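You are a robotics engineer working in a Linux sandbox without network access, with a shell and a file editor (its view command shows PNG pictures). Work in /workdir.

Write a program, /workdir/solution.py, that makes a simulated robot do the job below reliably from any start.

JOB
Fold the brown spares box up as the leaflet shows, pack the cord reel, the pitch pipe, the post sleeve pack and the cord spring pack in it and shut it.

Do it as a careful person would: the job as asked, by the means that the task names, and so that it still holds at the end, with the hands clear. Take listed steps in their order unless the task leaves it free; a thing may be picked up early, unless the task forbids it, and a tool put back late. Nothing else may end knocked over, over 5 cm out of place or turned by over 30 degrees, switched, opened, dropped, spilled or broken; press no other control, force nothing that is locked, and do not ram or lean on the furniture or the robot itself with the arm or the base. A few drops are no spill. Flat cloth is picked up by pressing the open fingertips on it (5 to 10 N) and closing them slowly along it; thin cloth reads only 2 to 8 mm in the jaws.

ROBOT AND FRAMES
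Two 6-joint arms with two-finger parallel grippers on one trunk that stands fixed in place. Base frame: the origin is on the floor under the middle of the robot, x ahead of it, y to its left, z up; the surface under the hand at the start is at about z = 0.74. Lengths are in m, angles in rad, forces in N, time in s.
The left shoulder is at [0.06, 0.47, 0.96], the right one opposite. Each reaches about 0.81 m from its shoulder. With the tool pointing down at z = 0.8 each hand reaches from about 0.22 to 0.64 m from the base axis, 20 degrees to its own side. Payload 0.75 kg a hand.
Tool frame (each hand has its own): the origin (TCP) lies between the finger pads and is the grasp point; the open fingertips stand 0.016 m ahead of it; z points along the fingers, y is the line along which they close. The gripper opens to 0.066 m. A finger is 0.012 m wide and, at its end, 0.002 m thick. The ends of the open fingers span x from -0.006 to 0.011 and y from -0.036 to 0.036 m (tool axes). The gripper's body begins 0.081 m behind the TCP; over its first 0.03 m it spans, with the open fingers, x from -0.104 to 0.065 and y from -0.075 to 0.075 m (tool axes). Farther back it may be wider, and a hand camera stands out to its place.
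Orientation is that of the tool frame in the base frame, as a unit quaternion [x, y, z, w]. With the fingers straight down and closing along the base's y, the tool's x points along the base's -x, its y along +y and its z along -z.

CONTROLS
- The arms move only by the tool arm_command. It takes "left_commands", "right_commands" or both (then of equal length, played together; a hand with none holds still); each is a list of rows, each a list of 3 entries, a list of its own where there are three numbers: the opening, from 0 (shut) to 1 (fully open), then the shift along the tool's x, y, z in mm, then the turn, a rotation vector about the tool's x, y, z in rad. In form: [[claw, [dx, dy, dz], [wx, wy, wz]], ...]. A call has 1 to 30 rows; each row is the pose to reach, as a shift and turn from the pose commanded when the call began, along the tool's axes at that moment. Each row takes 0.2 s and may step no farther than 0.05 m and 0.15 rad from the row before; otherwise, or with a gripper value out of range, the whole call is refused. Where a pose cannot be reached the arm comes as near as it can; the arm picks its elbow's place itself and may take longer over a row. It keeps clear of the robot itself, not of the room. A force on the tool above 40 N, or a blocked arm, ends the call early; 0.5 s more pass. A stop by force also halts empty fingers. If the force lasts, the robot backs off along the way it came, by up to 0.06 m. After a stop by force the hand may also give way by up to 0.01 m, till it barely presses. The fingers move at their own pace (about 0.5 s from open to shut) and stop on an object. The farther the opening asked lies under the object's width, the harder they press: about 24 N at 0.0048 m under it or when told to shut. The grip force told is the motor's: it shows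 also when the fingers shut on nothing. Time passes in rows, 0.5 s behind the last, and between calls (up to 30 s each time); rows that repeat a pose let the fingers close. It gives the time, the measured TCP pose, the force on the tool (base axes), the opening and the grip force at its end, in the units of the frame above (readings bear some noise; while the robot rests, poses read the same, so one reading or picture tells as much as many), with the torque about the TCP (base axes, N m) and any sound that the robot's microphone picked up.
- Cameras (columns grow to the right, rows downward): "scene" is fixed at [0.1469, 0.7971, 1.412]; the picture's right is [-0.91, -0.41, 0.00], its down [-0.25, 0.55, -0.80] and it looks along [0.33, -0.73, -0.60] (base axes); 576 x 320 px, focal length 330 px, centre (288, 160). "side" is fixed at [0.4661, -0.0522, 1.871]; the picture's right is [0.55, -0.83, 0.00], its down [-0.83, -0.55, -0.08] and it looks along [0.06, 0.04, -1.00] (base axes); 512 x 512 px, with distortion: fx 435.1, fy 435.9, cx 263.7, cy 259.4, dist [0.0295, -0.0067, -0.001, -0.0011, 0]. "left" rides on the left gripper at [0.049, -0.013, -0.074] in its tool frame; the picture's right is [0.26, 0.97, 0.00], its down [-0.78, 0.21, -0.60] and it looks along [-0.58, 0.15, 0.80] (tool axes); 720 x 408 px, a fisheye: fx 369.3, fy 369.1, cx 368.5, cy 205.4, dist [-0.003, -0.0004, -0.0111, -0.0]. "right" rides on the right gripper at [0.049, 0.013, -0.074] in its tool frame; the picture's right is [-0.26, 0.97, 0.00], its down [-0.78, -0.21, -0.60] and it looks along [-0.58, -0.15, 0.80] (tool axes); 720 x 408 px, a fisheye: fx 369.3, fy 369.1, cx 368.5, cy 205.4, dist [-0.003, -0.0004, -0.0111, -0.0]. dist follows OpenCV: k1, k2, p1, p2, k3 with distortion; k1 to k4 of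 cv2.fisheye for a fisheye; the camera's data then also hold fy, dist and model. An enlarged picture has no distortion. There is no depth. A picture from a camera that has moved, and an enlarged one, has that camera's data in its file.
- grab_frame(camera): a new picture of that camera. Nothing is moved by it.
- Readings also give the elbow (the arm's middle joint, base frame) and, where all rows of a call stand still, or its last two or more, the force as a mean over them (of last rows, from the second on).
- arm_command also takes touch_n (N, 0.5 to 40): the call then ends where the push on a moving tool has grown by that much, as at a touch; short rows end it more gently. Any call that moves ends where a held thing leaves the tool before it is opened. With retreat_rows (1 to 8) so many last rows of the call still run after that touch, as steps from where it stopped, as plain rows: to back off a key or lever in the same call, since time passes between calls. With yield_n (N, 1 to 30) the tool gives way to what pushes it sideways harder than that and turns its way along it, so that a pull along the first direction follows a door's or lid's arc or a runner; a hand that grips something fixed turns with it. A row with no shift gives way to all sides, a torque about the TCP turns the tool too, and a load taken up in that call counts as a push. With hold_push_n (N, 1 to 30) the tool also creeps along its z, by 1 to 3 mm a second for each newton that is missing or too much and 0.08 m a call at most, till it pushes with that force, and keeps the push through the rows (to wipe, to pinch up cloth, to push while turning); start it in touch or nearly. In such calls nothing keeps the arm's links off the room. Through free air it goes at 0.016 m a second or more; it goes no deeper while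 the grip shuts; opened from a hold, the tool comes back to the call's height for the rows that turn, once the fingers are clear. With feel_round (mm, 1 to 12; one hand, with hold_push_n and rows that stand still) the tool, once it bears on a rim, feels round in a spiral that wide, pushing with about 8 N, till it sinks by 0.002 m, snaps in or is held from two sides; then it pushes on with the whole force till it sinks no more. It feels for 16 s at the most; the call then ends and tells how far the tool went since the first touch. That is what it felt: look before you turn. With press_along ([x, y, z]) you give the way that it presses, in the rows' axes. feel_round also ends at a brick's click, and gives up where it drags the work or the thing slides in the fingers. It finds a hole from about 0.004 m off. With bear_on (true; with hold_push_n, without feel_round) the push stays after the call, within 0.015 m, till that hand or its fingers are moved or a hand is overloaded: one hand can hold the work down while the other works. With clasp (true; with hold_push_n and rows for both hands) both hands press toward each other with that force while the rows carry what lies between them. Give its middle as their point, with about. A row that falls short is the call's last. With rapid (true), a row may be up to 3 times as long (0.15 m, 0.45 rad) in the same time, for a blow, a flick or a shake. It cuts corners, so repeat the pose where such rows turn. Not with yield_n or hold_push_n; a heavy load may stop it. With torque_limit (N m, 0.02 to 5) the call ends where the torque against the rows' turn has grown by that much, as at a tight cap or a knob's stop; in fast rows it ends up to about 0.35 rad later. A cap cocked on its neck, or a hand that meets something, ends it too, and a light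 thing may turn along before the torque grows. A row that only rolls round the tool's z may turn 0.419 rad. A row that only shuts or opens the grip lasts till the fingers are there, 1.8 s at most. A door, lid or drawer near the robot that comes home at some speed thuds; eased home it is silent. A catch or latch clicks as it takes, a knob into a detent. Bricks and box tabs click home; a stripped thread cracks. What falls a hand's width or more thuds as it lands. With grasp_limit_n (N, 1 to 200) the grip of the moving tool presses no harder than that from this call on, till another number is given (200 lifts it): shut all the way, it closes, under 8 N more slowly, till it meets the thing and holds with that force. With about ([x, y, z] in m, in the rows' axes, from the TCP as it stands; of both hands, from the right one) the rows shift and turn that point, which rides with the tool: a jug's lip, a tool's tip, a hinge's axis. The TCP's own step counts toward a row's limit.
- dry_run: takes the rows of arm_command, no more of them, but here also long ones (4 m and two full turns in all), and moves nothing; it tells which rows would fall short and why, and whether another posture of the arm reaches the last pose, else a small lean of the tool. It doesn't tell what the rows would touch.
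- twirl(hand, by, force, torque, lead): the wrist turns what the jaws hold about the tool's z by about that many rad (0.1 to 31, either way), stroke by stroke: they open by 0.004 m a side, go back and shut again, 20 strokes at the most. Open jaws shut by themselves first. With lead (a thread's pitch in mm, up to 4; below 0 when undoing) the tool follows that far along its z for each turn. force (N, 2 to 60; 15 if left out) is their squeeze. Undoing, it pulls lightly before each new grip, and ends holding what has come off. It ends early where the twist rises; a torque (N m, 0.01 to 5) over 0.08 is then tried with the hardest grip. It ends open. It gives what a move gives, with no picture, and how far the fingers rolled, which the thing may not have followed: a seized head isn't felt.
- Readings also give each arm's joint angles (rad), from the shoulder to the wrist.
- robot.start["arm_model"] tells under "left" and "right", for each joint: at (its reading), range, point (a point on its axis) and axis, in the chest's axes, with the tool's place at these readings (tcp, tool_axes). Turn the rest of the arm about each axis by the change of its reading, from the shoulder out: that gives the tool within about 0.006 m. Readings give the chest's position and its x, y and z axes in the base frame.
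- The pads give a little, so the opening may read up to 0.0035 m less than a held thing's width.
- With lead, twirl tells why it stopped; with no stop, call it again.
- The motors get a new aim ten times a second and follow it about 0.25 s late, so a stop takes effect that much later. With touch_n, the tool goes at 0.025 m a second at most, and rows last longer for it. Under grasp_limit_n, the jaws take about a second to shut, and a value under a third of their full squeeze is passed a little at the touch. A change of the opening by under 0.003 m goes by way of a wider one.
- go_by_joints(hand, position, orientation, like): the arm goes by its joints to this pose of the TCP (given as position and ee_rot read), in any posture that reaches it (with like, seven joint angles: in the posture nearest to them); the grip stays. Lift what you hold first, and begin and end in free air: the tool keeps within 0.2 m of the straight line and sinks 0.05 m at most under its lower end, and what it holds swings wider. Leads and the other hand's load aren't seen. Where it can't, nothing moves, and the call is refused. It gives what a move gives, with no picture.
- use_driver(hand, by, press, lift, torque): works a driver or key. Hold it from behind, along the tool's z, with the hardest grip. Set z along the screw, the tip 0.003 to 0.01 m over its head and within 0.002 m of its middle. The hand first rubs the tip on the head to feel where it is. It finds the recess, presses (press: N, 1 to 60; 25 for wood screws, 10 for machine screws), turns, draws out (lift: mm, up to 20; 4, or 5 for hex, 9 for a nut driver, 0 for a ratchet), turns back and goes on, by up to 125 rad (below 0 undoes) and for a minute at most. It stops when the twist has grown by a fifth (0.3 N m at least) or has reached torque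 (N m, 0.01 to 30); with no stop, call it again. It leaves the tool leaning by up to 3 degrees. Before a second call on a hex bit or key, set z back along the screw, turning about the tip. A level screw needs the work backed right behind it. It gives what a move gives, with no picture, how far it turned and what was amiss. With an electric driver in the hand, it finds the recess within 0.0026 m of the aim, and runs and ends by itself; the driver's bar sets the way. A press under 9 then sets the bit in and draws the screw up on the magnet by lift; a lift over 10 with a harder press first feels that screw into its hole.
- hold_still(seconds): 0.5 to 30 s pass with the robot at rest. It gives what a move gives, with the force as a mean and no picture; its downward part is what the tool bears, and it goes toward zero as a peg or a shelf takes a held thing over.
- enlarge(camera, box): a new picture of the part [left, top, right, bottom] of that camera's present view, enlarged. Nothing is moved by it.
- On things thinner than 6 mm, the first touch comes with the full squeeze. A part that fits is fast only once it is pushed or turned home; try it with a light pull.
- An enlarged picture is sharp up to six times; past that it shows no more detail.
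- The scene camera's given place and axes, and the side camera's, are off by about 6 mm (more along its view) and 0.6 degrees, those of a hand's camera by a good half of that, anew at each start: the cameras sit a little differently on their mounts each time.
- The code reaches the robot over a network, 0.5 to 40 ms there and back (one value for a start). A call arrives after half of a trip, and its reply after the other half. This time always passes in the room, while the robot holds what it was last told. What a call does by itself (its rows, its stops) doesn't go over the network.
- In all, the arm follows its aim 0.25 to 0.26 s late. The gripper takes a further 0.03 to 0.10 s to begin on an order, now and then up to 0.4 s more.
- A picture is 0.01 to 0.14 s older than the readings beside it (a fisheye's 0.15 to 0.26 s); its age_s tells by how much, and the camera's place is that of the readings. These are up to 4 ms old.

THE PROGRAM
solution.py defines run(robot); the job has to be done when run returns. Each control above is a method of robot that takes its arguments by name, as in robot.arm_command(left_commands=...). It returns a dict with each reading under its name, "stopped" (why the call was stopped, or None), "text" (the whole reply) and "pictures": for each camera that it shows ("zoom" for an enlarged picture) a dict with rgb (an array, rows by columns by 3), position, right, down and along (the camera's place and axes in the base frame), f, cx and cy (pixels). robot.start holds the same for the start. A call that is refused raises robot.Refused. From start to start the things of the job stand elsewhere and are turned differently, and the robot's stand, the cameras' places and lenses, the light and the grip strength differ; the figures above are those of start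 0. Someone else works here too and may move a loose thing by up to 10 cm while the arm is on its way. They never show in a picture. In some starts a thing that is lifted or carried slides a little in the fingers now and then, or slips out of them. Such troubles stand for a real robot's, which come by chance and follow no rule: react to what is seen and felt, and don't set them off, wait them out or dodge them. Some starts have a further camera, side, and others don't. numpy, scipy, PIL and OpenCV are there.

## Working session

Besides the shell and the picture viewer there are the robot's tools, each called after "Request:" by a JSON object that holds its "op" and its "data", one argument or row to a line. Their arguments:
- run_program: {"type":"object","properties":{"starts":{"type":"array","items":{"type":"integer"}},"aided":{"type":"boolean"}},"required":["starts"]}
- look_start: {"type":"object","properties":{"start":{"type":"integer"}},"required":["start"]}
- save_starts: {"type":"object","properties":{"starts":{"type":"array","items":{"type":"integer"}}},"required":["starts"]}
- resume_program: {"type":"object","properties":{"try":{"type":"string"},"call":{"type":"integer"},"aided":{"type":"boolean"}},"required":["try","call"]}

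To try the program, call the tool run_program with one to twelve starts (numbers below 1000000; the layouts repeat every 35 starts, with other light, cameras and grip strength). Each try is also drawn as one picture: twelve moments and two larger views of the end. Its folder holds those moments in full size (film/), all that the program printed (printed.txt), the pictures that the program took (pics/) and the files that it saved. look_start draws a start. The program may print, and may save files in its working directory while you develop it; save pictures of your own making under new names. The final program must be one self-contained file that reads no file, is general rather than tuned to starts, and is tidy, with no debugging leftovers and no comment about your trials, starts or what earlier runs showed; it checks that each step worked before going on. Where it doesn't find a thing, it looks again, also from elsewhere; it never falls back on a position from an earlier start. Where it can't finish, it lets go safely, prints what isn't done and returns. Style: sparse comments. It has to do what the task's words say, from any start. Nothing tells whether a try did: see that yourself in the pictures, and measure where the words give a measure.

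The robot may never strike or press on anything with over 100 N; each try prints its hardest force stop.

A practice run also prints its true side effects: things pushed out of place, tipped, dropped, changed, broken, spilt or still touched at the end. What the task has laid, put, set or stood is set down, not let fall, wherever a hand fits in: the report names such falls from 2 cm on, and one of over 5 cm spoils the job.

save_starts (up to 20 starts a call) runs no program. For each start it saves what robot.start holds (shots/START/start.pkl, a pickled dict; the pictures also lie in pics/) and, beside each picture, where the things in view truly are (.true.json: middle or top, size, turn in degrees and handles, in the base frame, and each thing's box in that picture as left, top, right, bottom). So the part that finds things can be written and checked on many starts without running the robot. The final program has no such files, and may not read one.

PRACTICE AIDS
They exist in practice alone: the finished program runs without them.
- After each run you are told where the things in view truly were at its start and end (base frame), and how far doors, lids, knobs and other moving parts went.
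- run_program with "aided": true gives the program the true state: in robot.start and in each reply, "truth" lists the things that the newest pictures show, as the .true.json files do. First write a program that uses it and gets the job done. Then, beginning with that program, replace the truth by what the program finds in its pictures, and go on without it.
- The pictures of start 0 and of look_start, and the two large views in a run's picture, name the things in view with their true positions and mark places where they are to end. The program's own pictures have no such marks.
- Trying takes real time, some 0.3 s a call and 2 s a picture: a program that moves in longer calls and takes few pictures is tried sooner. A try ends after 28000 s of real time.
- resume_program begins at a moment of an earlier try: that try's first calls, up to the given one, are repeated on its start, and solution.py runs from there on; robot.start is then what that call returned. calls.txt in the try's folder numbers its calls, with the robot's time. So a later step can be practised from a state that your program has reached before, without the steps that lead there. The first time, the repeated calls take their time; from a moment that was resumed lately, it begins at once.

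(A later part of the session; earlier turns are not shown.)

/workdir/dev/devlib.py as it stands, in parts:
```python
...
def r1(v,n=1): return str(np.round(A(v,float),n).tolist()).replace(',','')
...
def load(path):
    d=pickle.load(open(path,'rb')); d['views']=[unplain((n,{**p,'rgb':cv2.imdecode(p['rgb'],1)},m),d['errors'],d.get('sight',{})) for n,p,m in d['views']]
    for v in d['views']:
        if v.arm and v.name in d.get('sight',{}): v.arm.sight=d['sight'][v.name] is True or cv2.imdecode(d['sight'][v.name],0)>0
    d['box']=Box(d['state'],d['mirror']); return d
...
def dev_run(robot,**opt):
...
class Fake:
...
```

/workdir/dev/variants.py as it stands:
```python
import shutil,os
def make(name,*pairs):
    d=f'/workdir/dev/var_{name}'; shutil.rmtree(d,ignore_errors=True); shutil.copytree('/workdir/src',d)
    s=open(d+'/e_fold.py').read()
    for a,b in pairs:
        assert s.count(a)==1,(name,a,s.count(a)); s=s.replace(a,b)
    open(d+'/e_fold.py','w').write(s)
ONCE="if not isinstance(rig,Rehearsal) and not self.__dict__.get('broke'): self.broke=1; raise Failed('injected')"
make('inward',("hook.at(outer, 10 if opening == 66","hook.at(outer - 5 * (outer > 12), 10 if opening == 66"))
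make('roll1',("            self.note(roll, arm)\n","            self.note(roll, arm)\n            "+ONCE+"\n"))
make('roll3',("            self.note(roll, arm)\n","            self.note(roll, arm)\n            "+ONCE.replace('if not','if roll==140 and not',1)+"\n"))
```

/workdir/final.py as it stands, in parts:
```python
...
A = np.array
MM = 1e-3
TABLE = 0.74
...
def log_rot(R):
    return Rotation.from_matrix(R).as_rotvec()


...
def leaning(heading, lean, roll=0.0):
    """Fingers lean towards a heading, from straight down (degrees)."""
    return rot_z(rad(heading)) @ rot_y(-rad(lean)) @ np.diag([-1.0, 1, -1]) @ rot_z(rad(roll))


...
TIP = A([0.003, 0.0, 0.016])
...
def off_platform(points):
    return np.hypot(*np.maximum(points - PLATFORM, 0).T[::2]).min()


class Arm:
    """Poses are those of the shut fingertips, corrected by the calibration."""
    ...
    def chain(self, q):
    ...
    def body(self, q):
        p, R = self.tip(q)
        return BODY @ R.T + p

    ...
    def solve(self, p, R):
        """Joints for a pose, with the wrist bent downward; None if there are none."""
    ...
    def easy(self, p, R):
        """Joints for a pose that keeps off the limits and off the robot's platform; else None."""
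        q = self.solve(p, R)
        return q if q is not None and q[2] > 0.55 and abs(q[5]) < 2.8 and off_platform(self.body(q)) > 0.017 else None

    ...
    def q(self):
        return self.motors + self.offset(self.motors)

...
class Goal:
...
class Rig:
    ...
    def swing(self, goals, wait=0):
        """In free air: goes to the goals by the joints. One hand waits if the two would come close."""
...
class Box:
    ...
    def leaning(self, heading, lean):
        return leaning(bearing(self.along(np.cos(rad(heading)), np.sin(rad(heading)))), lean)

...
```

View /workdir/runs/101_start149/film.png

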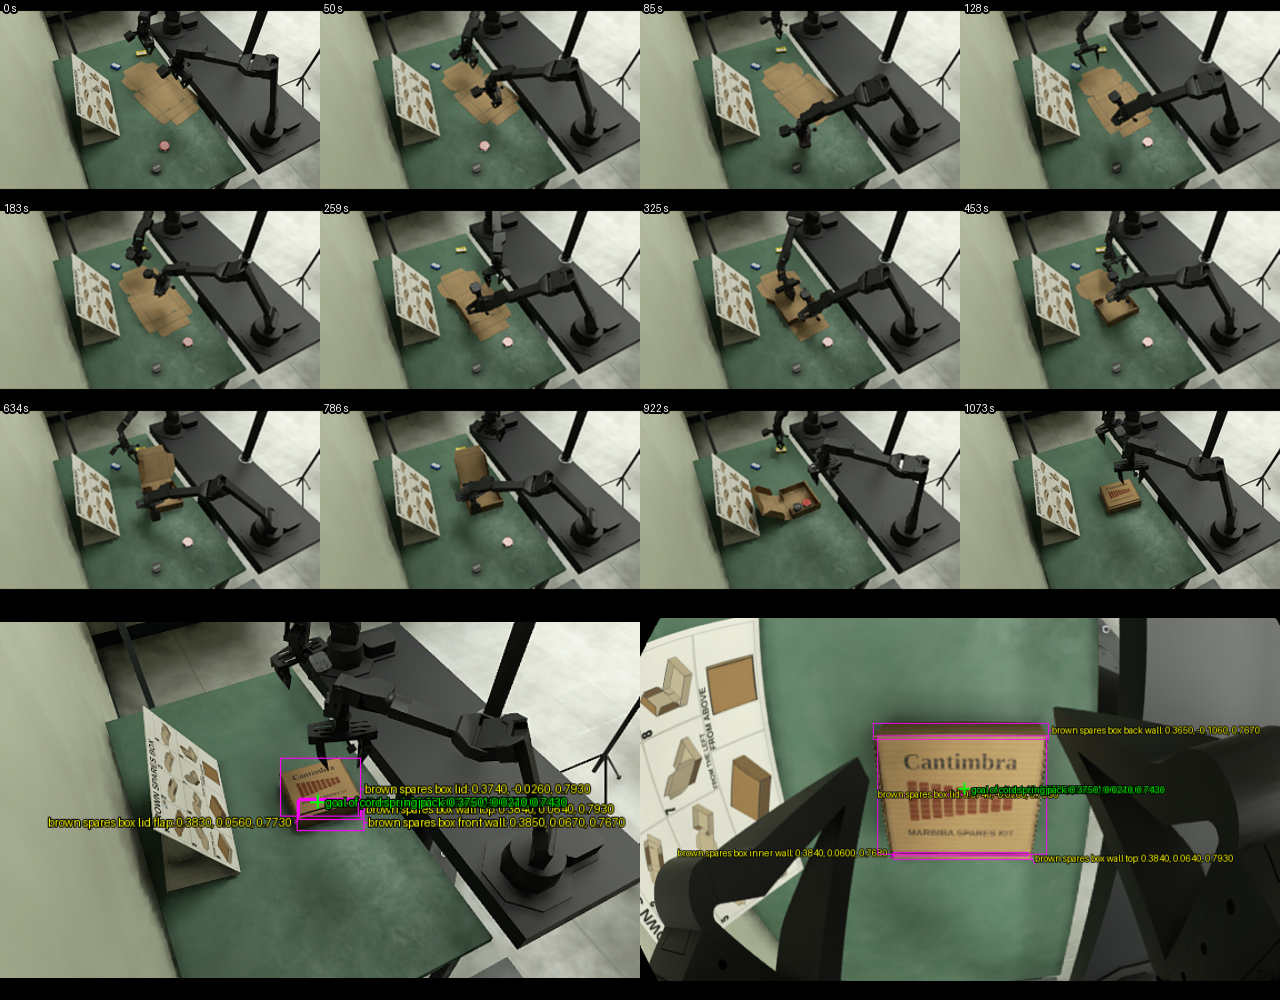

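```bash
cd /workdir; cat dev/tile.py; python3 - <<'EOF'
import glob,cv2,numpy as np,re
S=[150,159,149,142,154,153,148,151,143,156,162,168]
rows=[]
for s in S:
    z=sorted(glob.glob(f'runs/101_start{s}/pics/*_zoom.png'),key=lambda f:int(re.findall(r'(\d+)_zoom',f)[0]))
    ims=[]
    for f in (z[-3],z[-1]):
        im=cv2.imread(f); h,w=im.shape[:2]; k=min(330/w,290/h); im=cv2.resize(im,None,fx=k,fy=k,interpolation=cv2.INTER_AREA)
        c=np.zeros((290,330,3),np.uint8); c[:im.shape[0],:im.shape[1]]=im; cv2.putText(c,f'{s} '+f.split('/')[-1][:3],(4,16),0,0.55,(0,255,255),2); ims.append(c)
    rows.append(np.hstack(ims))
cv2.imwrite('/tmp/ends.png',np.vstack([np.hstack(rows[i:i+3]) for i in range(0,12,3)]))
EOF
grep -n "fell short" -B8 -A6 src/b_arm.py | head -70; grep -n "" runs/101_start150/calls.txt | awk -F: '$1>485 && $1<575' | cut -c1-110 | head -5
```

```text
import sys,cv2,numpy as np
out,cols,*fs=sys.argv[1:]; cols=int(cols); W,H=560,330; T=[]
for f in fs:
    im=cv2.imread(f); s=min(W/im.shape[1],H/im.shape[0]); im=cv2.resize(im,None,fx=s,fy=s,interpolation=cv2.INTER_AREA); t=np.zeros((H,W,3),np.uint8); t[:im.shape[0],:im.shape[1]]=im
    cv2.putText(t,f.split('/')[-1],(4,16),0,0.55,(0,255,255),1); T.append(t)
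T+=[T[0]*0]*(-len(T)%cols); cv2.imwrite(out,np.vstack([np.hstack(T[i:i+cols]) for i in range(0,len(T),cols)]))
236-            if stopped and 'left the tool' in stopped and not carrying:
237-                done = int(re.search(r'in row (\d+)', reply['text']).group(1)) - 1
238-                for a in self.arms:
239-                    commands.setdefault(a, [(*a.command, a.grip)] * total)
240-                    a.command = a.holding_pose()
241-            elif stopped or 'hand out of reach' in reply['text']:
242-                for a in self.arms:
243-                    a.rest_here()
244:                raise Failed(stopped or 'a hand fell short')
245-            commands = {a: path[done:] for a, path in commands.items()}
246-
247-    def move(self, paths, speed=0.15, wait=0, **options):
248-        rows = self.rows(paths, speed)
249-        for a in rows:
250-            rows[a] += rows[a][-1:] * wait
486:486 775.2 s arm_command
487:487 780.0 s arm_command
488:488 780.0 s grab_frame
489:489 780.1 s grab_frame
490:490 780.2 s enlarge
```

View /tmp/ends.png

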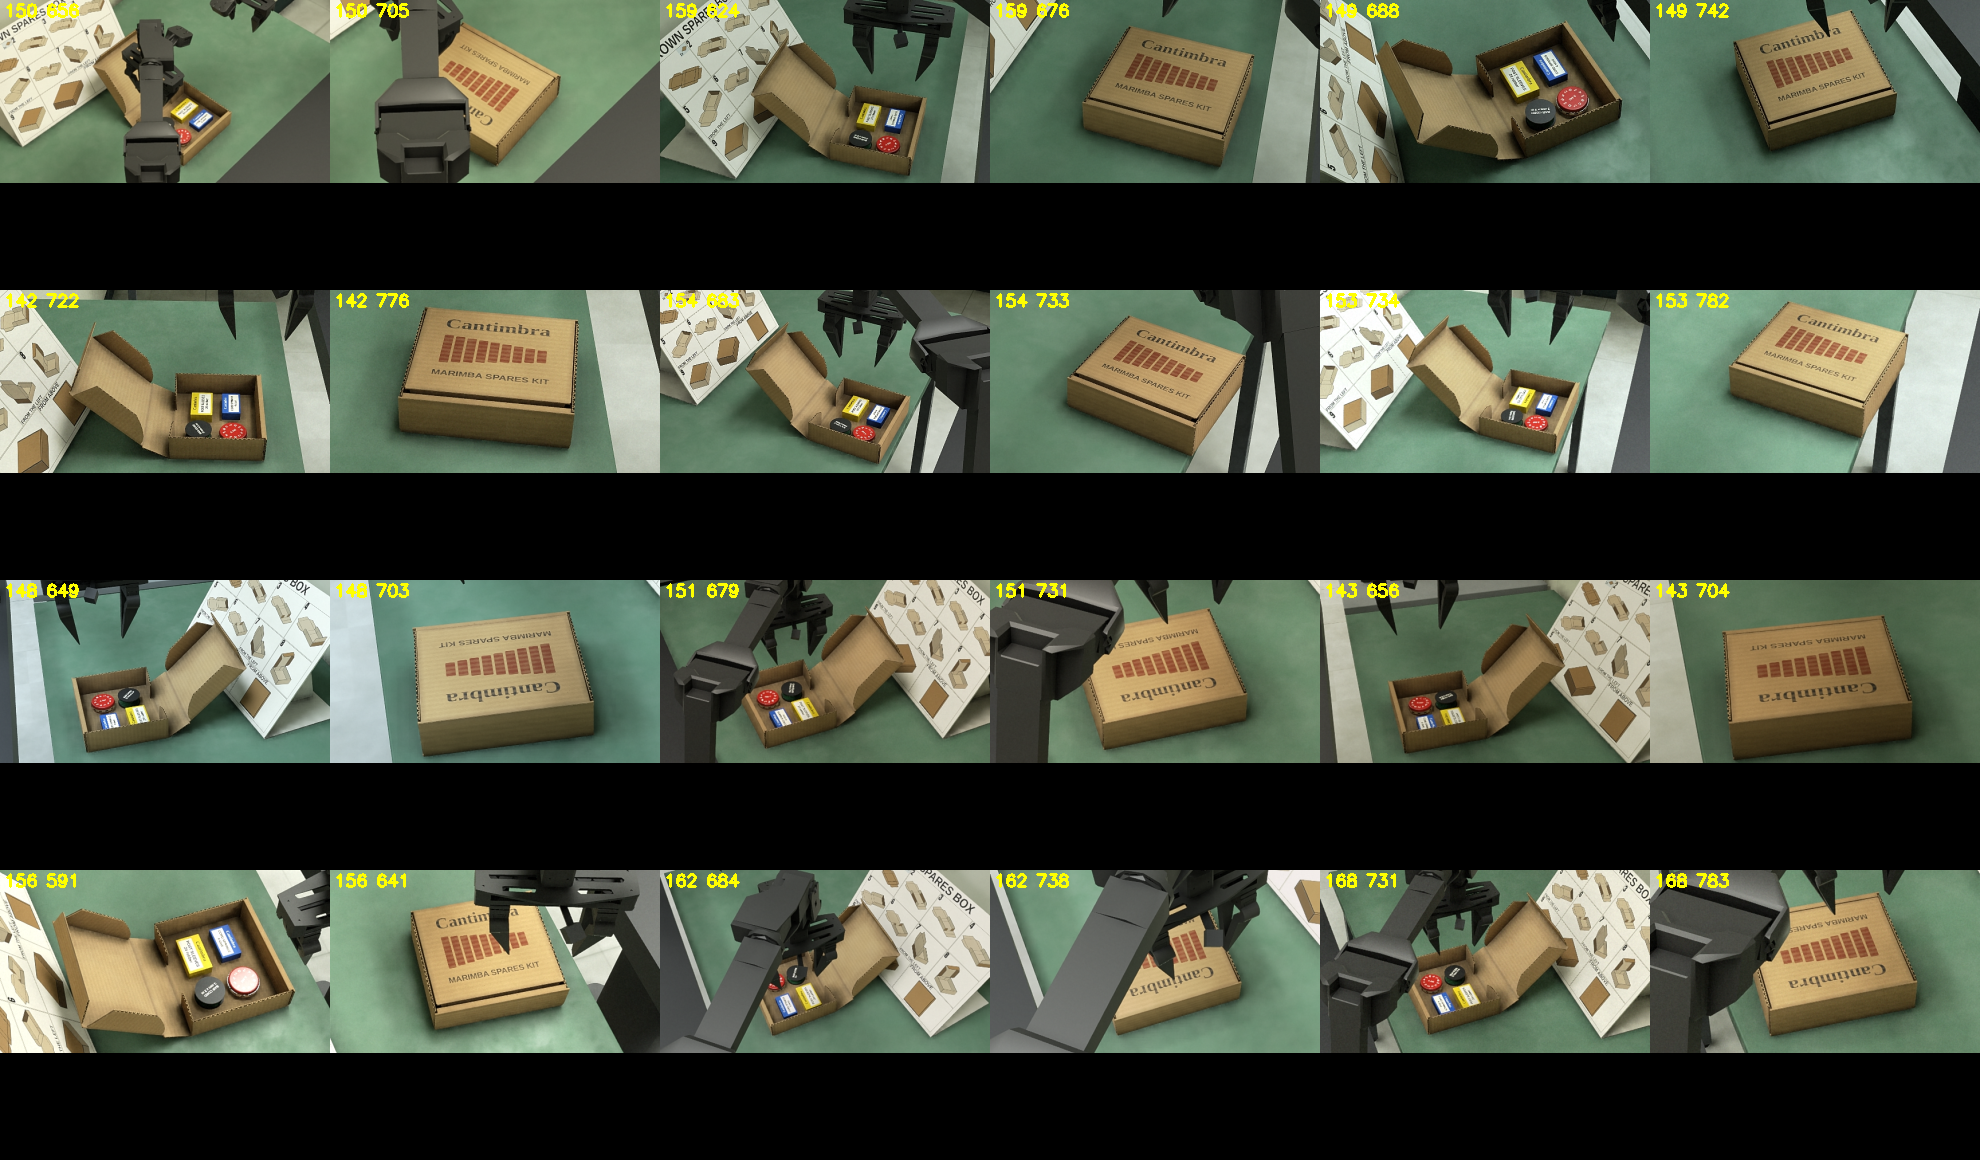

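```bash
cd /workdir; awk '$2>785 && $2<880' runs/101_start150/calls.txt | cut -c1-100 | awk '{printf "%s:%s:%s ",$1,$2,substr($4,1,4)} END{print ""}'; ls runs/101_start150/pics | grep png | awk -F_ '$1>520 && $1<625' | tr '\n' ' '; cat src/b_arm.py
```

```text
493:785.5:arm_ 494:786.4:arm_ 495:787.4:arm_ 496:788.3:arm_ 497:788.4:grab 498:789.6:arm_ 499:791.3:arm_ 500:792.7:arm_ 501:795.8:arm_ 502:799.0:arm_ 503:800.9:arm_ 504:802.3:arm_ 505:803.2:arm_ 506:804.6:arm_ 507:808.1:arm_ 508:808.2:grab 509:808.2:grab 510:808.3:enla 511:813.2:arm_ 512:813.3:grab 513:814.4:arm_ 514:815.3:arm_ 515:816.5:arm_ 516:817.6:arm_ 517:818.8:arm_ 518:819.9:arm_ 519:820.7:go_b 520:821.5:go_b 521:822.8:arm_ 522:822.9:grab 523:824.0:arm_ 524:824.7:arm_ 525:825.9:arm_ 526:827.0:arm_ 527:828.2:arm_ 528:829.3:arm_ 529:830.1:go_b 530:830.8:go_b 531:832.4:arm_ 532:832.4:grab 533:833.5:arm_ 534:834.5:arm_ 535:835.6:arm_ 536:836.8:arm_ 537:837.9:arm_ 538:839.1:arm_ 539:839.9:go_b 540:840.6:go_b 541:842.0:arm_ 542:842.0:grab 543:846.4:arm_ 544:847.2:arm_ 545:848.1:arm_ 546:849.1:arm_ 547:849.1:grab 548:850.3:arm_ 549:852.0:arm_ 550:853.4:arm_ 551:856.8:arm_ 552:859.9:arm_ 553:860.9:arm_ 554:862.8:arm_ 555:864.2:arm_ 556:865.1:arm_ 557:866.5:arm_ 558:870.0:arm_ 559:870.1:grab 560:870.2:grab 561:870.2:enla 562:873.5:arm_ 563:873.6:grab 564:874.5:arm_ 565:875.2:arm_ 566:876.2:arm_ 567:877.1:arm_ 568:877.2:grab 569:878.4:arm_ 
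524_right.png 525_left.png 526_zoom.png 530_right.png 538_left.png 539_right.png 540_zoom.png 542_left.png 548_left.png 559_left.png 560_right.png 561_zoom.png 563_left.png 573_left.png 584_left.png 594_left.png 599_left.png 611_left.png 612_right.png 613_zoom.png 616_right.png 621_right.png # ---------------------------------------------------------------- arms

UPPER, FORE, HAND, ELBOW_BEND = 0.3059, 0.3, 0.1997, 0.1974
TIP = A([0.003, 0.0, 0.016])
Q_LOW = A([-3.0, -1.75, 0.45, -2.6, 0.2, -2.95])
Q_HIGH = A([3.0, 1.19, 3.0, 2.6, 2.15, 2.95])
STIFFNESS = A([150.0, 200.0, 200.0, 40.0, 60.0, 20.0])
FULL_OPEN = 0.066
PLATFORM = A([0.18, 0, 0.833])
# fingers, rail, both cameras and wrist, as spans in mm from the fingertips
BLOCKS = [((-15, 15), (-45, 45), (-75, -30)), ((-25, 22), (-75, 75), (-130, -97)), ((-107, -55), (-22, 22), (-145, -105)),
          ((27, 62), (-30, 30), (-125, -88)), ((-28, 25), (-30, 30), (-235, -130))]
BODY = A([p for block in BLOCKS for p in product(*(np.linspace(a, b, 2 + (b - a) // 30) for a, b in block))]) * MM


def off_platform(points):
    return np.hypot(*np.maximum(points - PLATFORM, 0).T[::2]).min()


class Arm:
    """Poses are those of the shut fingertips, corrected by the calibration."""

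    def __init__(self, name):
        self.name = name
        self.side = 1 if name == 'left' else -1
        self.shoulder = A([0.06, 0.47 * self.side, 0.96])
        self.home = A([0.46, 0.39 * self.side, TABLE])
        self.signs = A([-1, 1, 1, -1, 1, -1]) if name == 'left' else np.ones(6)
        self.errors = np.zeros(16)
        self.trim = np.zeros((2, 6))
        self.sight = True

    def chain(self, q):
        base = rot_z(q[0])
        elbow = self.shoulder + base @ rot_y(q[1] + ELBOW_BEND)[:, 2] * UPPER
        fore = base @ rot_y(q[1] + q[2])
        wrist = elbow + fore[:, 2] * FORE
        rolled = fore @ rot_z(q[3])
        R = rolled @ rot_y(q[4]) @ rot_z(q[5])
        points = [self.shoulder, self.shoulder, elbow, wrist, wrist, wrist]
        axes = [Z, base[:, 1], base[:, 1], fore[:, 2], rolled[:, 1], R[:, 2]]
        return wrist + R[:, 2] * HAND, R, points, axes

    def tip(self, q):
        p, R = self.chain(q)[:2]
        return p + R @ TIP, R

    def body(self, q):
        p, R = self.tip(q)
        return BODY @ R.T + p

    def jacobian(self, q):
        p, R, points, axes = self.chain(q)
        p = p + R @ TIP
        return A([[*cross(a, p - o), *a] for o, a in zip(points, axes)]).T

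    def solve(self, p, R):
        """Joints for a pose, with the wrist bent downward; None if there are none."""
        w = p - R @ (TIP + Z * HAND) - self.shoulder
        r = np.hypot(w[0], w[1])
        c = (r * r + w[2] ** 2 - UPPER ** 2 - FORE ** 2) / (2 * UPPER * FORE)
        if abs(c) > 1:
            return None
        bend = np.arccos(c)
        q0 = np.arctan2(w[1], w[0])
        q1 = np.arctan2(r, w[2]) - np.arctan2(FORE * np.sin(bend), UPPER + FORE * c) - ELBOW_BEND
        q2 = bend + ELBOW_BEND
        M = (rot_z(q0) @ rot_y(q1 + q2)).T @ R
        q = A([q0, q1, q2, np.arctan2(M[1, 2], M[0, 2]), np.arccos(min(M[2, 2], 1)), np.arctan2(M[2, 1], -M[2, 0])])
        return q if np.all(q > Q_LOW) and np.all(q < Q_HIGH) else None

    def easy(self, p, R):
        """Joints for a pose that keeps off the limits and off the robot's platform; else None."""
        q = self.solve(p, R)
        return q if q is not None and q[2] > 0.55 and abs(q[5]) < 2.8 and off_platform(self.body(q)) > 0.017 else None

    def joints_at(self, p, R, near):
        q = near.copy()
        for _ in range(3):
            at, turn = self.tip(q)
            J = self.jacobian(q) * A([1, 1, 1, 0.2, 0.2, 0.2])[:, None]
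            miss = np.r_[p - at, 0.2 * log_rot(R @ turn.T)]
            q += np.linalg.solve(J.T @ J + 1e-4 * np.eye(6), J.T @ miss)
        return q

    def load(self, q):
        _, R, points, axes = self.chain(q)
        elbow, wrist = points[2], points[3]
        masses = [(elbow, 0.8), ((elbow + wrist) / 2, 0.9), (wrist, 0.3), (wrist + R @ [-0.015, 0, 0.1], 0.7)]
        return A([sum(-9.81 * m * cross(at - points[j], Z) @ axes[j] for at, m in masses[first:])
                  for j, first in ((1, 0), (2, 1), (3, 3), (4, 3))]) - [7, 3.5, 0, 0]

    def offset(self, q, errors=None, load=None):
        errors = self.errors if errors is None else errors
        d = errors[:6].copy()
        d[1:5] += errors[6:10] * (self.load(q) if load is None else load)
        return d

    @staticmethod
    def slack(load):
        """How far the joints sag behind their aim, and how far friction holds them back either way."""
        sag = np.r_[0, load * [2.24, 1.56, 11.7, 2.0] + [19.0, 5.8, 0, 0], 0]
        return sag * 1e-3, A([2.8, 17.3 + load[0], 8.6, 3.2, 5.2, 3.0]) * 1e-3

    def read(self, reply):
        R = Rotation.from_quat(reply[self.name + '_ee_rot']).as_matrix()
        p = A(reply[self.name + '_position'])
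        near = A(reply[self.name + '_joint angles'])[[0, 1, 3, 4, 5, 6]] * self.signs
        self.motors = self.joints_at(p + R @ TIP, R, near)
        self.width = reply[self.name + '_grip_width']

    @property
    def q(self):
        return self.motors + self.offset(self.motors)

    @property
    def pose(self):
        return self.tip(self.q)

    def within_reach(self, p, R):
        """The place itself, or the nearest at that height that the arm reaches."""
        places = p + np.outer(np.arange(0, 0.21, 0.02), unit((self.home - p) * [1, 1, 0]))
        return next((place for place in places if self.solve(place, R) is not None), p)

    def holding_pose(self):
        """The command that keeps the arm where it is; the robot goes on from it after a stop."""
        return self.chain(self.motors - 0.9 * self.slack(self.load(self.motors))[0])[:2]

    def rest_here(self):
        self.command, self.aim_q, self.aim = self.holding_pose(), self.q, self.pose
        self.force, self.way = np.zeros(3), np.zeros(6)

    def correct(self, errors):
        self.aim_q = self.aim_q + self.offset(self.aim_q, errors) - self.offset(self.aim_q)
        self.aim, self.errors = self.tip(self.aim_q), errors

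    def command_for(self, q, force):
        """Motor aim that brings the joints to q through friction, pressing with force."""
        step = q - self.aim_q
        self.way = np.clip(self.way + step / 0.002, -1, 1)
        self.aim_q = q
        load = self.load(q)
        (sag, play), (up, down) = self.slack(load), self.trim
        lead = (up + down) / 2 - sag + self.way * ((up - down) / 2 + play)
        press = self.jacobian(q)[:3].T @ force / STIFFNESS
        return self.chain(q - self.offset(q, load=load) + lead + press)[:2]


class Goal:
    def __init__(self, p=None, R=None, grip=None, force=None):
        self.p, self.R, self.grip, self.force = p, R, grip, force


class Rig:
    def __init__(self, robot):
        self.robot, self.clicks = robot, 0
        self.errors = {name: np.zeros(len(spread)) for name, spread in SPREADS.items()}
        self.scene = View(robot.start['pictures']['scene'], 'scene', None, self.errors['scene'])
        self.left, self.right = self.arms = Arm('left'), Arm('right')
        for arm in self.arms:
            arm.read(robot.start)
            arm.grip = min(1.0, arm.width / FULL_OPEN)
            arm.rest_here()
        self.reset_commands()

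    def call(self, name, **arguments):
        reply = getattr(self.robot, name)(**arguments)
        if 'left_position' in reply:
            for arm in self.arms:
                arm.read(reply)
        self.clicks += reply['text'].count('click')
        return reply

    def rows(self, paths, speed):
        """Cuts the straight pieces between goals into rows of equal number for all arms."""
        now = {a: (*a.aim, a.grip, a.force, a.aim_q) for a in paths}
        rows = {a: [] for a in paths}
        for k in range(max(map(len, paths.values()))):
            ends, n = {}, 1
            for a, path in paths.items():
                g = path[k] if k < len(path) else Goal()
                given = (g.p, g.R, g.grip, g.force)
                p, R, grip, force = (old if new is None else new for old, new in zip(now[a], given))
                turn = log_rot(now[a][1].T @ R)
                ends[a] = A(p, float), turn, grip, A(force, float)
                way = np.linalg.norm(p - now[a][0]) + np.linalg.norm(force - now[a][3]) * MM
                n = max(n, way / (0.2 * speed), np.linalg.norm(turn) / min(0.13, 1.6 * speed))
            n = int(np.ceil(n))
            for a in paths:
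                p0, R0, _, f0, _ = now[a]
                p, turn, grip, force = ends[a]
                for s in np.arange(1, n + 1) / n:
                    at, R = p0 + (p - p0) * s, R0 @ rot(turn * s)
                    q = a.solve(at, R)
                    if q is None:
                        raise Failed(f'the {a.name} hand does not reach {at.round(3)}')
                    now[a] = (at, R, grip, f0 + (force - f0) * s, q)
                    rows[a].append(now[a])
        return rows

    @staticmethod
    def small_steps(commands):
        steps = {a: [] for a in commands}
        last = {a: a.command for a in commands}
        for row in zip(*commands.values()):
            new = dict(zip(commands, row))
            turns = {a: log_rot(last[a][1].T @ new[a][1]) for a in new}
            n = int(np.ceil(max(max(np.linalg.norm(new[a][0] - last[a][0]) / 0.049,
                                    np.linalg.norm(turns[a]) / 0.148, 0.1) for a in new)))
            for a, (p, _, grip) in new.items():
                steps[a] += [(last[a][0] + (p - last[a][0]) * s, last[a][1] @ rot(turns[a] * s), grip)
                             for s in np.arange(1, n + 1) / n]
            last = new
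        return steps

    def play(self, rows, carrying=False, **options):
        """Card that gives way under a finger does not end the move."""
        commands = {a: [(*a.command_for(q, force), grip) for _, _, grip, force, q in rows[a]] for a in rows}
        for a in rows:
            p, R, a.grip, a.force, _ = rows[a][-1]
            a.aim = p, R
        for _ in range(40):
            commands = self.small_steps(commands)
            total = len(next(iter(commands.values())))
            if not total:
                break
            done = int(np.ceil(total / np.ceil(total / 22)))
            arguments = {}
            for a, path in commands.items():
                p0, R0 = a.command
                arguments[a.name + '_commands'] = [[float(grip), (R0.T @ (p - p0) / MM).tolist(), log_rot(R0.T @ R).tolist()]
                                                   for p, R, grip in path[:done]]
                a.command = path[done - 1][:2]
            reply = self.call('arm_command', **arguments, **options)
            stopped = reply['stopped']
            if stopped and 'left the tool' in stopped and not carrying:
                done = int(re.search(r'in row (\d+)', reply['text']).group(1)) - 1
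                for a in self.arms:
                    commands.setdefault(a, [(*a.command, a.grip)] * total)
                    a.command = a.holding_pose()
            elif stopped or 'hand out of reach' in reply['text']:
                for a in self.arms:
                    a.rest_here()
                raise Failed(stopped or 'a hand fell short')
            commands = {a: path[done:] for a, path in commands.items()}

    def move(self, paths, speed=0.15, wait=0, **options):
        rows = self.rows(paths, speed)
        for a in rows:
            rows[a] += rows[a][-1:] * wait
        self.play(rows, **options)

    def go(self, arm, p=None, R=None, grip=None, force=None, **options):
        self.move({arm: [Goal(p, R, grip, force)]}, **options)

    def swing(self, goals, wait=0):
        """In free air: goes to the goals by the joints. One hand waits if the two would come close."""
        steps = {}
        for a, g in goals.items():
            q = a.solve(g.p, g.R)
            if q is None:
                raise Failed(f'the {a.name} hand does not reach {g.p.round(3)}')
            n = max(np.linalg.norm(g.p - a.aim[0]) / 0.045, np.abs(q - a.aim_q).max() / 0.12, 1)
            steps[a] = np.linspace(a.aim_q, q, int(np.ceil(n)) + 1)
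            a.trim[:] = 0
        longest = max(map(len, steps.values()))

        def timed(late, delay):
            return {a: [s[np.clip(k - delay * (a is late), 0, len(s) - 1)] for k in range(1, longest + delay + wait)]
                    for a, s in steps.items()}

        def room(path):
            return min(0.04, *(cdist(*map(Arm.body, path, row)).min() for row in zip(*path.values())))

        path = timed(None, 0)
        if len(goals) > 1 and room(path) < 0.04:
            path = max([path] + [timed(a, delay) for delay in (longest // 2, longest) for a in goals], key=room)
        grips = {a: a.grip if g.grip is None else g.grip for a, g in goals.items()}
        self.play({a: [(*a.tip(q), grips[a], np.zeros(3), q) for q in path[a]] for a in goals})

    def rise(self, *arms, height=0.1):
        low = [a for a in arms if a.aim[0][2] < TABLE + height - 0.01]
        if low:
            self.move({a: [Goal(force=np.zeros(3)), Goal(a.within_reach(A([*a.aim[0][:2], TABLE + height]), a.aim[1]))]
                       for a in low})

    def travel(self, goals, height=0.1):
        """Up, across and straight down to the goals."""
        self.rise(*goals, height=height)
        self.swing({a: Goal(A([*g.p[:2], max(g.p[2], TABLE + height)]), g.R, g.grip) for a, g in goals.items()})
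        self.move({a: [Goal(g.p)] for a, g in goals.items()})

    def settle(self, *arms, within=0.0012):
        """In free air: takes out what friction has left between aim and pose."""
        for _ in range(4):
            off = [a for a in arms if np.linalg.norm(a.pose[0] - a.aim[0]) > within]
            if not off:
                break
            for a in off:
                miss = a.aim_q - a.q
                miss /= max(1, np.abs(miss).max() / 0.014)
                stuck = np.abs(miss) > 0.0012
                a.trim += A([a.way > 0.9, a.way < -0.9]) * stuck * miss * 0.8
                a.way = np.where(stuck, np.sign(miss), a.way)
            self.move({a: [Goal()] for a in off}, wait=1)

    def lag(self, arm, way):
        return (arm.aim[0] - arm.pose[0]) @ way

    def make_up(self, arm, way, most=6):
        """Pushes on along way, by at most that many newtons, till the hand reads as far as it was aimed."""
        for _ in range(3):
            more = min(most, self.lag(arm, way) * 500)
            if more < 0.6:
                break
            most -= more
            self.go(arm, force=arm.force + way * more, speed=0.03, wait=1)

    def let_go(self, height):
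        """Opens what is shut on something, rises, and sets the commanded poses anew."""
        moves = [{a: [Goal(grip=min(1, a.width / FULL_OPEN + 0.25), force=0 * Z)] * 3} for a in self.arms if a.width > 0.0012]
        moves += [{a: [Goal(A([*a.aim[0][:2], z]), force=0 * Z)]} for a in sorted(self.arms, key=lambda a: -a.aim[0][2])
                  for z in np.arange(a.aim[0][2] + 0.05, TABLE + height + 0.05, 0.05)]
        for move in moves:
            try:
                self.move(move, speed=0.1)
            except Failed:
                continue
        self.reset_commands()

    def reset_commands(self):
        """Rows count from the last command, which is only known for sure after a move by the joints."""
        for a in self.arms:
            p, R = a.holding_pose()
            try:
                self.call('go_by_joints', hand=a.name, position=p.tolist(),
                          orientation=Rotation.from_matrix(R).as_quat().tolist(),
                          like=np.insert(a.motors * a.signs, 2, 0).tolist())
            except self.robot.Refused:
                continue
            a.rest_here()
            a.command = p, R

    def look(self, arm):
        picture = self.call('grab_frame', camera=arm.name)['pictures'][arm.name]
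        return View(picture, arm.name, arm, arm.errors)

    def overview(self, points):
        """The part of the scene camera's picture that holds the points, enlarged."""
        uv, size = self.scene.project(points), self.scene.card.shape[::-1]
        low, high = np.clip(uv.min(0), 0, A(size) - 40), np.clip(uv.max(0), 40, size)
        picture = self.call('enlarge', camera='scene', box=[int(v) for v in (*low, *high)])['pictures']['zoom']
        return View(picture, 'scene', None, self.errors['scene'])

    def look_from(self, goals):
        self.swing(goals, wait=2)
        return [self.look(a) for a in goals]

    def sees(self, box, arms):
        return misfit([self.look(a) for a in arms], box, 0) < 0.06

    def holds(self, arm, least, most):
        return least < arm.width / MM < most


class Rehearsal(Rig):
    """Goes through moves without the robot; fails where an arm lacks reach or room."""

    def __init__(self, rig):
        self.left, self.right = self.arms = deepcopy(rig.arms)
        self.clicks = rig.clicks

    def play(self, rows, **options):
        for a in rows:
            for *_, q in rows[a][::-2]:
                body = a.body(q)
                if off_platform(body) < 0.014 or np.max(body @ [1, 0, -0.45]) > 0.6 - 0.45 * TABLE:
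                    raise Failed(f'the {a.name} hand has no room')
            p, R, a.grip, a.force, a.aim_q = rows[a][-1]
            a.aim = p, R

    def lag(self, arm, way):
        return 0

    def granted(self, *arguments, **options):
        return True

    settle = make_up = sees = holds = granted
```

```bash
cd /workdir; cat > /tmp/pp.py <<'EOF'
import sys,json,glob,re; sys.path.insert(0,'/workdir/dev')
from devlib import *
C=A([[0.26,0.97,0.0],[-0.78,0.21,-0.60],[-0.58,0.15,0.80]]).T
U,_,Vt=np.linalg.svd(C); C=U@Vt
arm=Arm('left')
for f in sorted(glob.glob('/workdir/runs/101_start150/pics/*_left.json')):
    n=int(re.findall(r'(\d+)_left',f)[0])
    if 535<n<612:
        d=json.load(open(f)); R=A([d['right'],d['down'],d['along']]).T@C.T; U,_,Vt=np.linalg.svd(R); R=U@Vt
        p=A(d['position'])-R@[0.049,-0.013,-0.074]+R@TIP; q=arm.solve(p,R)
        print(n,r1(p,3),'x',r1(R[:,0],2),'z',r1(R[:,2],2),None if q is None else r1(q,2), None if q is None else round(off_platform(arm.body(q)),3))
EOF
python3 /tmp/pp.py
```

```text
538 [0.347 0.163 1.038] x [0.05 1.0 -0.0] z [0.02 -0.0 -1.0] [-0.83 0.2 1.33 0.01 1.59 0.79] 0.263
542 [0.555 0.502 0.83] x [0.8 0.6 0.02] z [0.02 0.02 -1.0] [0.06 0.6 1.42 0.02 1.11 2.55] 0.291
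548 [0.544 0.491 0.775] x [0.8 0.6 0.02] z [0.02 0.0 -1.0] [0.04 0.66 1.52 0.0 0.94 2.53] 0.267
559 [0.346 0.162 1.038] x [0.05 1.0 0.0] z [0.02 -0.0 -1.0] [-0.83 0.21 1.33 0.01 1.6 0.79] 0.263
563 [0.286 0.451 0.829] x [0.96 0.29 0.02] z [0.02 0.0 -1.0] [-0.09 -0.15 2.54 0.01 0.72 2.75] 0.082
573 [0.287 0.452 0.83] x [0.96 0.29 0.02] z [0.02 0.0 -1.0] [-0.09 -0.14 2.54 0.01 0.72 2.75] 0.083
584 [0.287 0.452 0.83] x [0.96 0.29 0.02] z [0.02 0.0 -1.0] [-0.09 -0.14 2.54 0.0 0.73 2.76] 0.083
594 [0.288 0.452 0.829] x [0.96 0.29 0.02] z [0.02 0.0 -1.0] [-0.08 -0.14 2.54 0.0 0.72 2.76] 0.084
599 [0.272 0.446 0.775] x [-0.73 0.68 -0.01] z [0.02 0.0 -1.0] [-0.13 0.04 2.62 0.01 0.46 0.61] 0.038
611 [0.35 0.164 1.039] x [0.04 1.0 0.0] z [0.02 -0.0 -1.0] [-0.83 0.21 1.32 0.02 1.6 0.79] 0.265
```

```bash
cd /workdir; python3 dev/variants.py; cat > dev/probe_base.py <<'EOF'
from devlib import *
def probe(robot):
    out=open('log.txt','w',buffering=1); rig=Rig(robot)
    for arm in rig.arms:
        s=arm.side
        R=leaning(0,0); rig.swing({arm:Goal(A([0.36,0.45*s,0.88]),R,1)})
        for x,y,head in product((0.25,0.27,0.29,0.31),(0.40,0.447,0.52),(120,140,160,200,220,240)):
            R=leaning(head*s,0); p=A([x,y*s,TABLE+0.005]); q=arm.easy(p,R)
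            if q is None: continue
            q0=arm.aim_q; qs=[q0+(arm.solve(p+Z*0.1,R)-q0)*t for t in np.linspace(0.1,1,10)] if arm.solve(p+Z*0.1,R) is not None else None
            if qs is None: continue
            qs+=[arm.solve(p+Z*h,R) for h in(0.085,0.06,0.03,0)]
            p0,R0=arm.command; rows=[]
            for k in qs:
                P,M=arm.chain(k)[:2]; rows.append([1.0,(R0.T@(P-p0)/MM).tolist(),log_rot(R0.T@M).tolist()])
            try: t=robot.dry_run(**{arm.name+'_commands':rows})['text']
            except robot.Refused as e: t='REF '+str(e)
            d=min(np.hypot(*(arm.body(k)-arm.shoulder).T[:2]).min() for k in qs[-5:])
            print(arm.name,x,y,head,'q5 %.2f axis %.3f plat %.3f'%(q[5],d,off_platform(arm.body(q))),t.replace('\n',' ')[:330],file=out)
    print('probed')
EOF
cat > solution.py <<'EOF'
import sys,os,pickle; sys.path.insert(0,'/workdir/dev')
import numpy as np
V={8:'roll1',11:'roll1',1:'roll3',10:'probe'}
def run(robot):
    for n,v in V.items():
        s=pickle.load(open(f'/workdir/shots/{n}/start.pkl','rb'))
        if all(np.abs(np.array(s[k])-robot.start[k]).max()<0.0015 for k in('left_position','right_position')):
            if v=='probe':
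                import probe_base; return probe_base.probe(robot)
            os.environ['SRC']='/workdir/dev/var_'+v
    import devlib
    print(devlib.SRC)
    devlib.dev_run(robot,trust=False,pics=False,notes=True,stop='back ear')
EOF
cd dev; python3 -c "
import probe_base,pickle,os
from devlib import *
os.chdir('/tmp')
f=Fake(pickle.load(open('/workdir/shots/10/start.pkl','rb'))); f.dry_run=lambda **k:{'text':'x'}
probe_base.probe(f)"; wc -l /tmp/log.txt; head -5 /tmp/log.txt
```

```text
probed
82 /tmp/log.txt
left 0.25 0.447 200 q5 2.66 axis 0.091 plat 0.017 x
left 0.25 0.52 160 q5 -2.53 axis 0.105 plat 0.017 x
left 0.27 0.4 140 q5 -2.76 axis 0.115 plat 0.017 x
left 0.27 0.4 200 q5 2.46 axis 0.133 plat 0.017 x
left 0.27 0.4 220 q5 2.11 axis 0.145 plat 0.017 x
```

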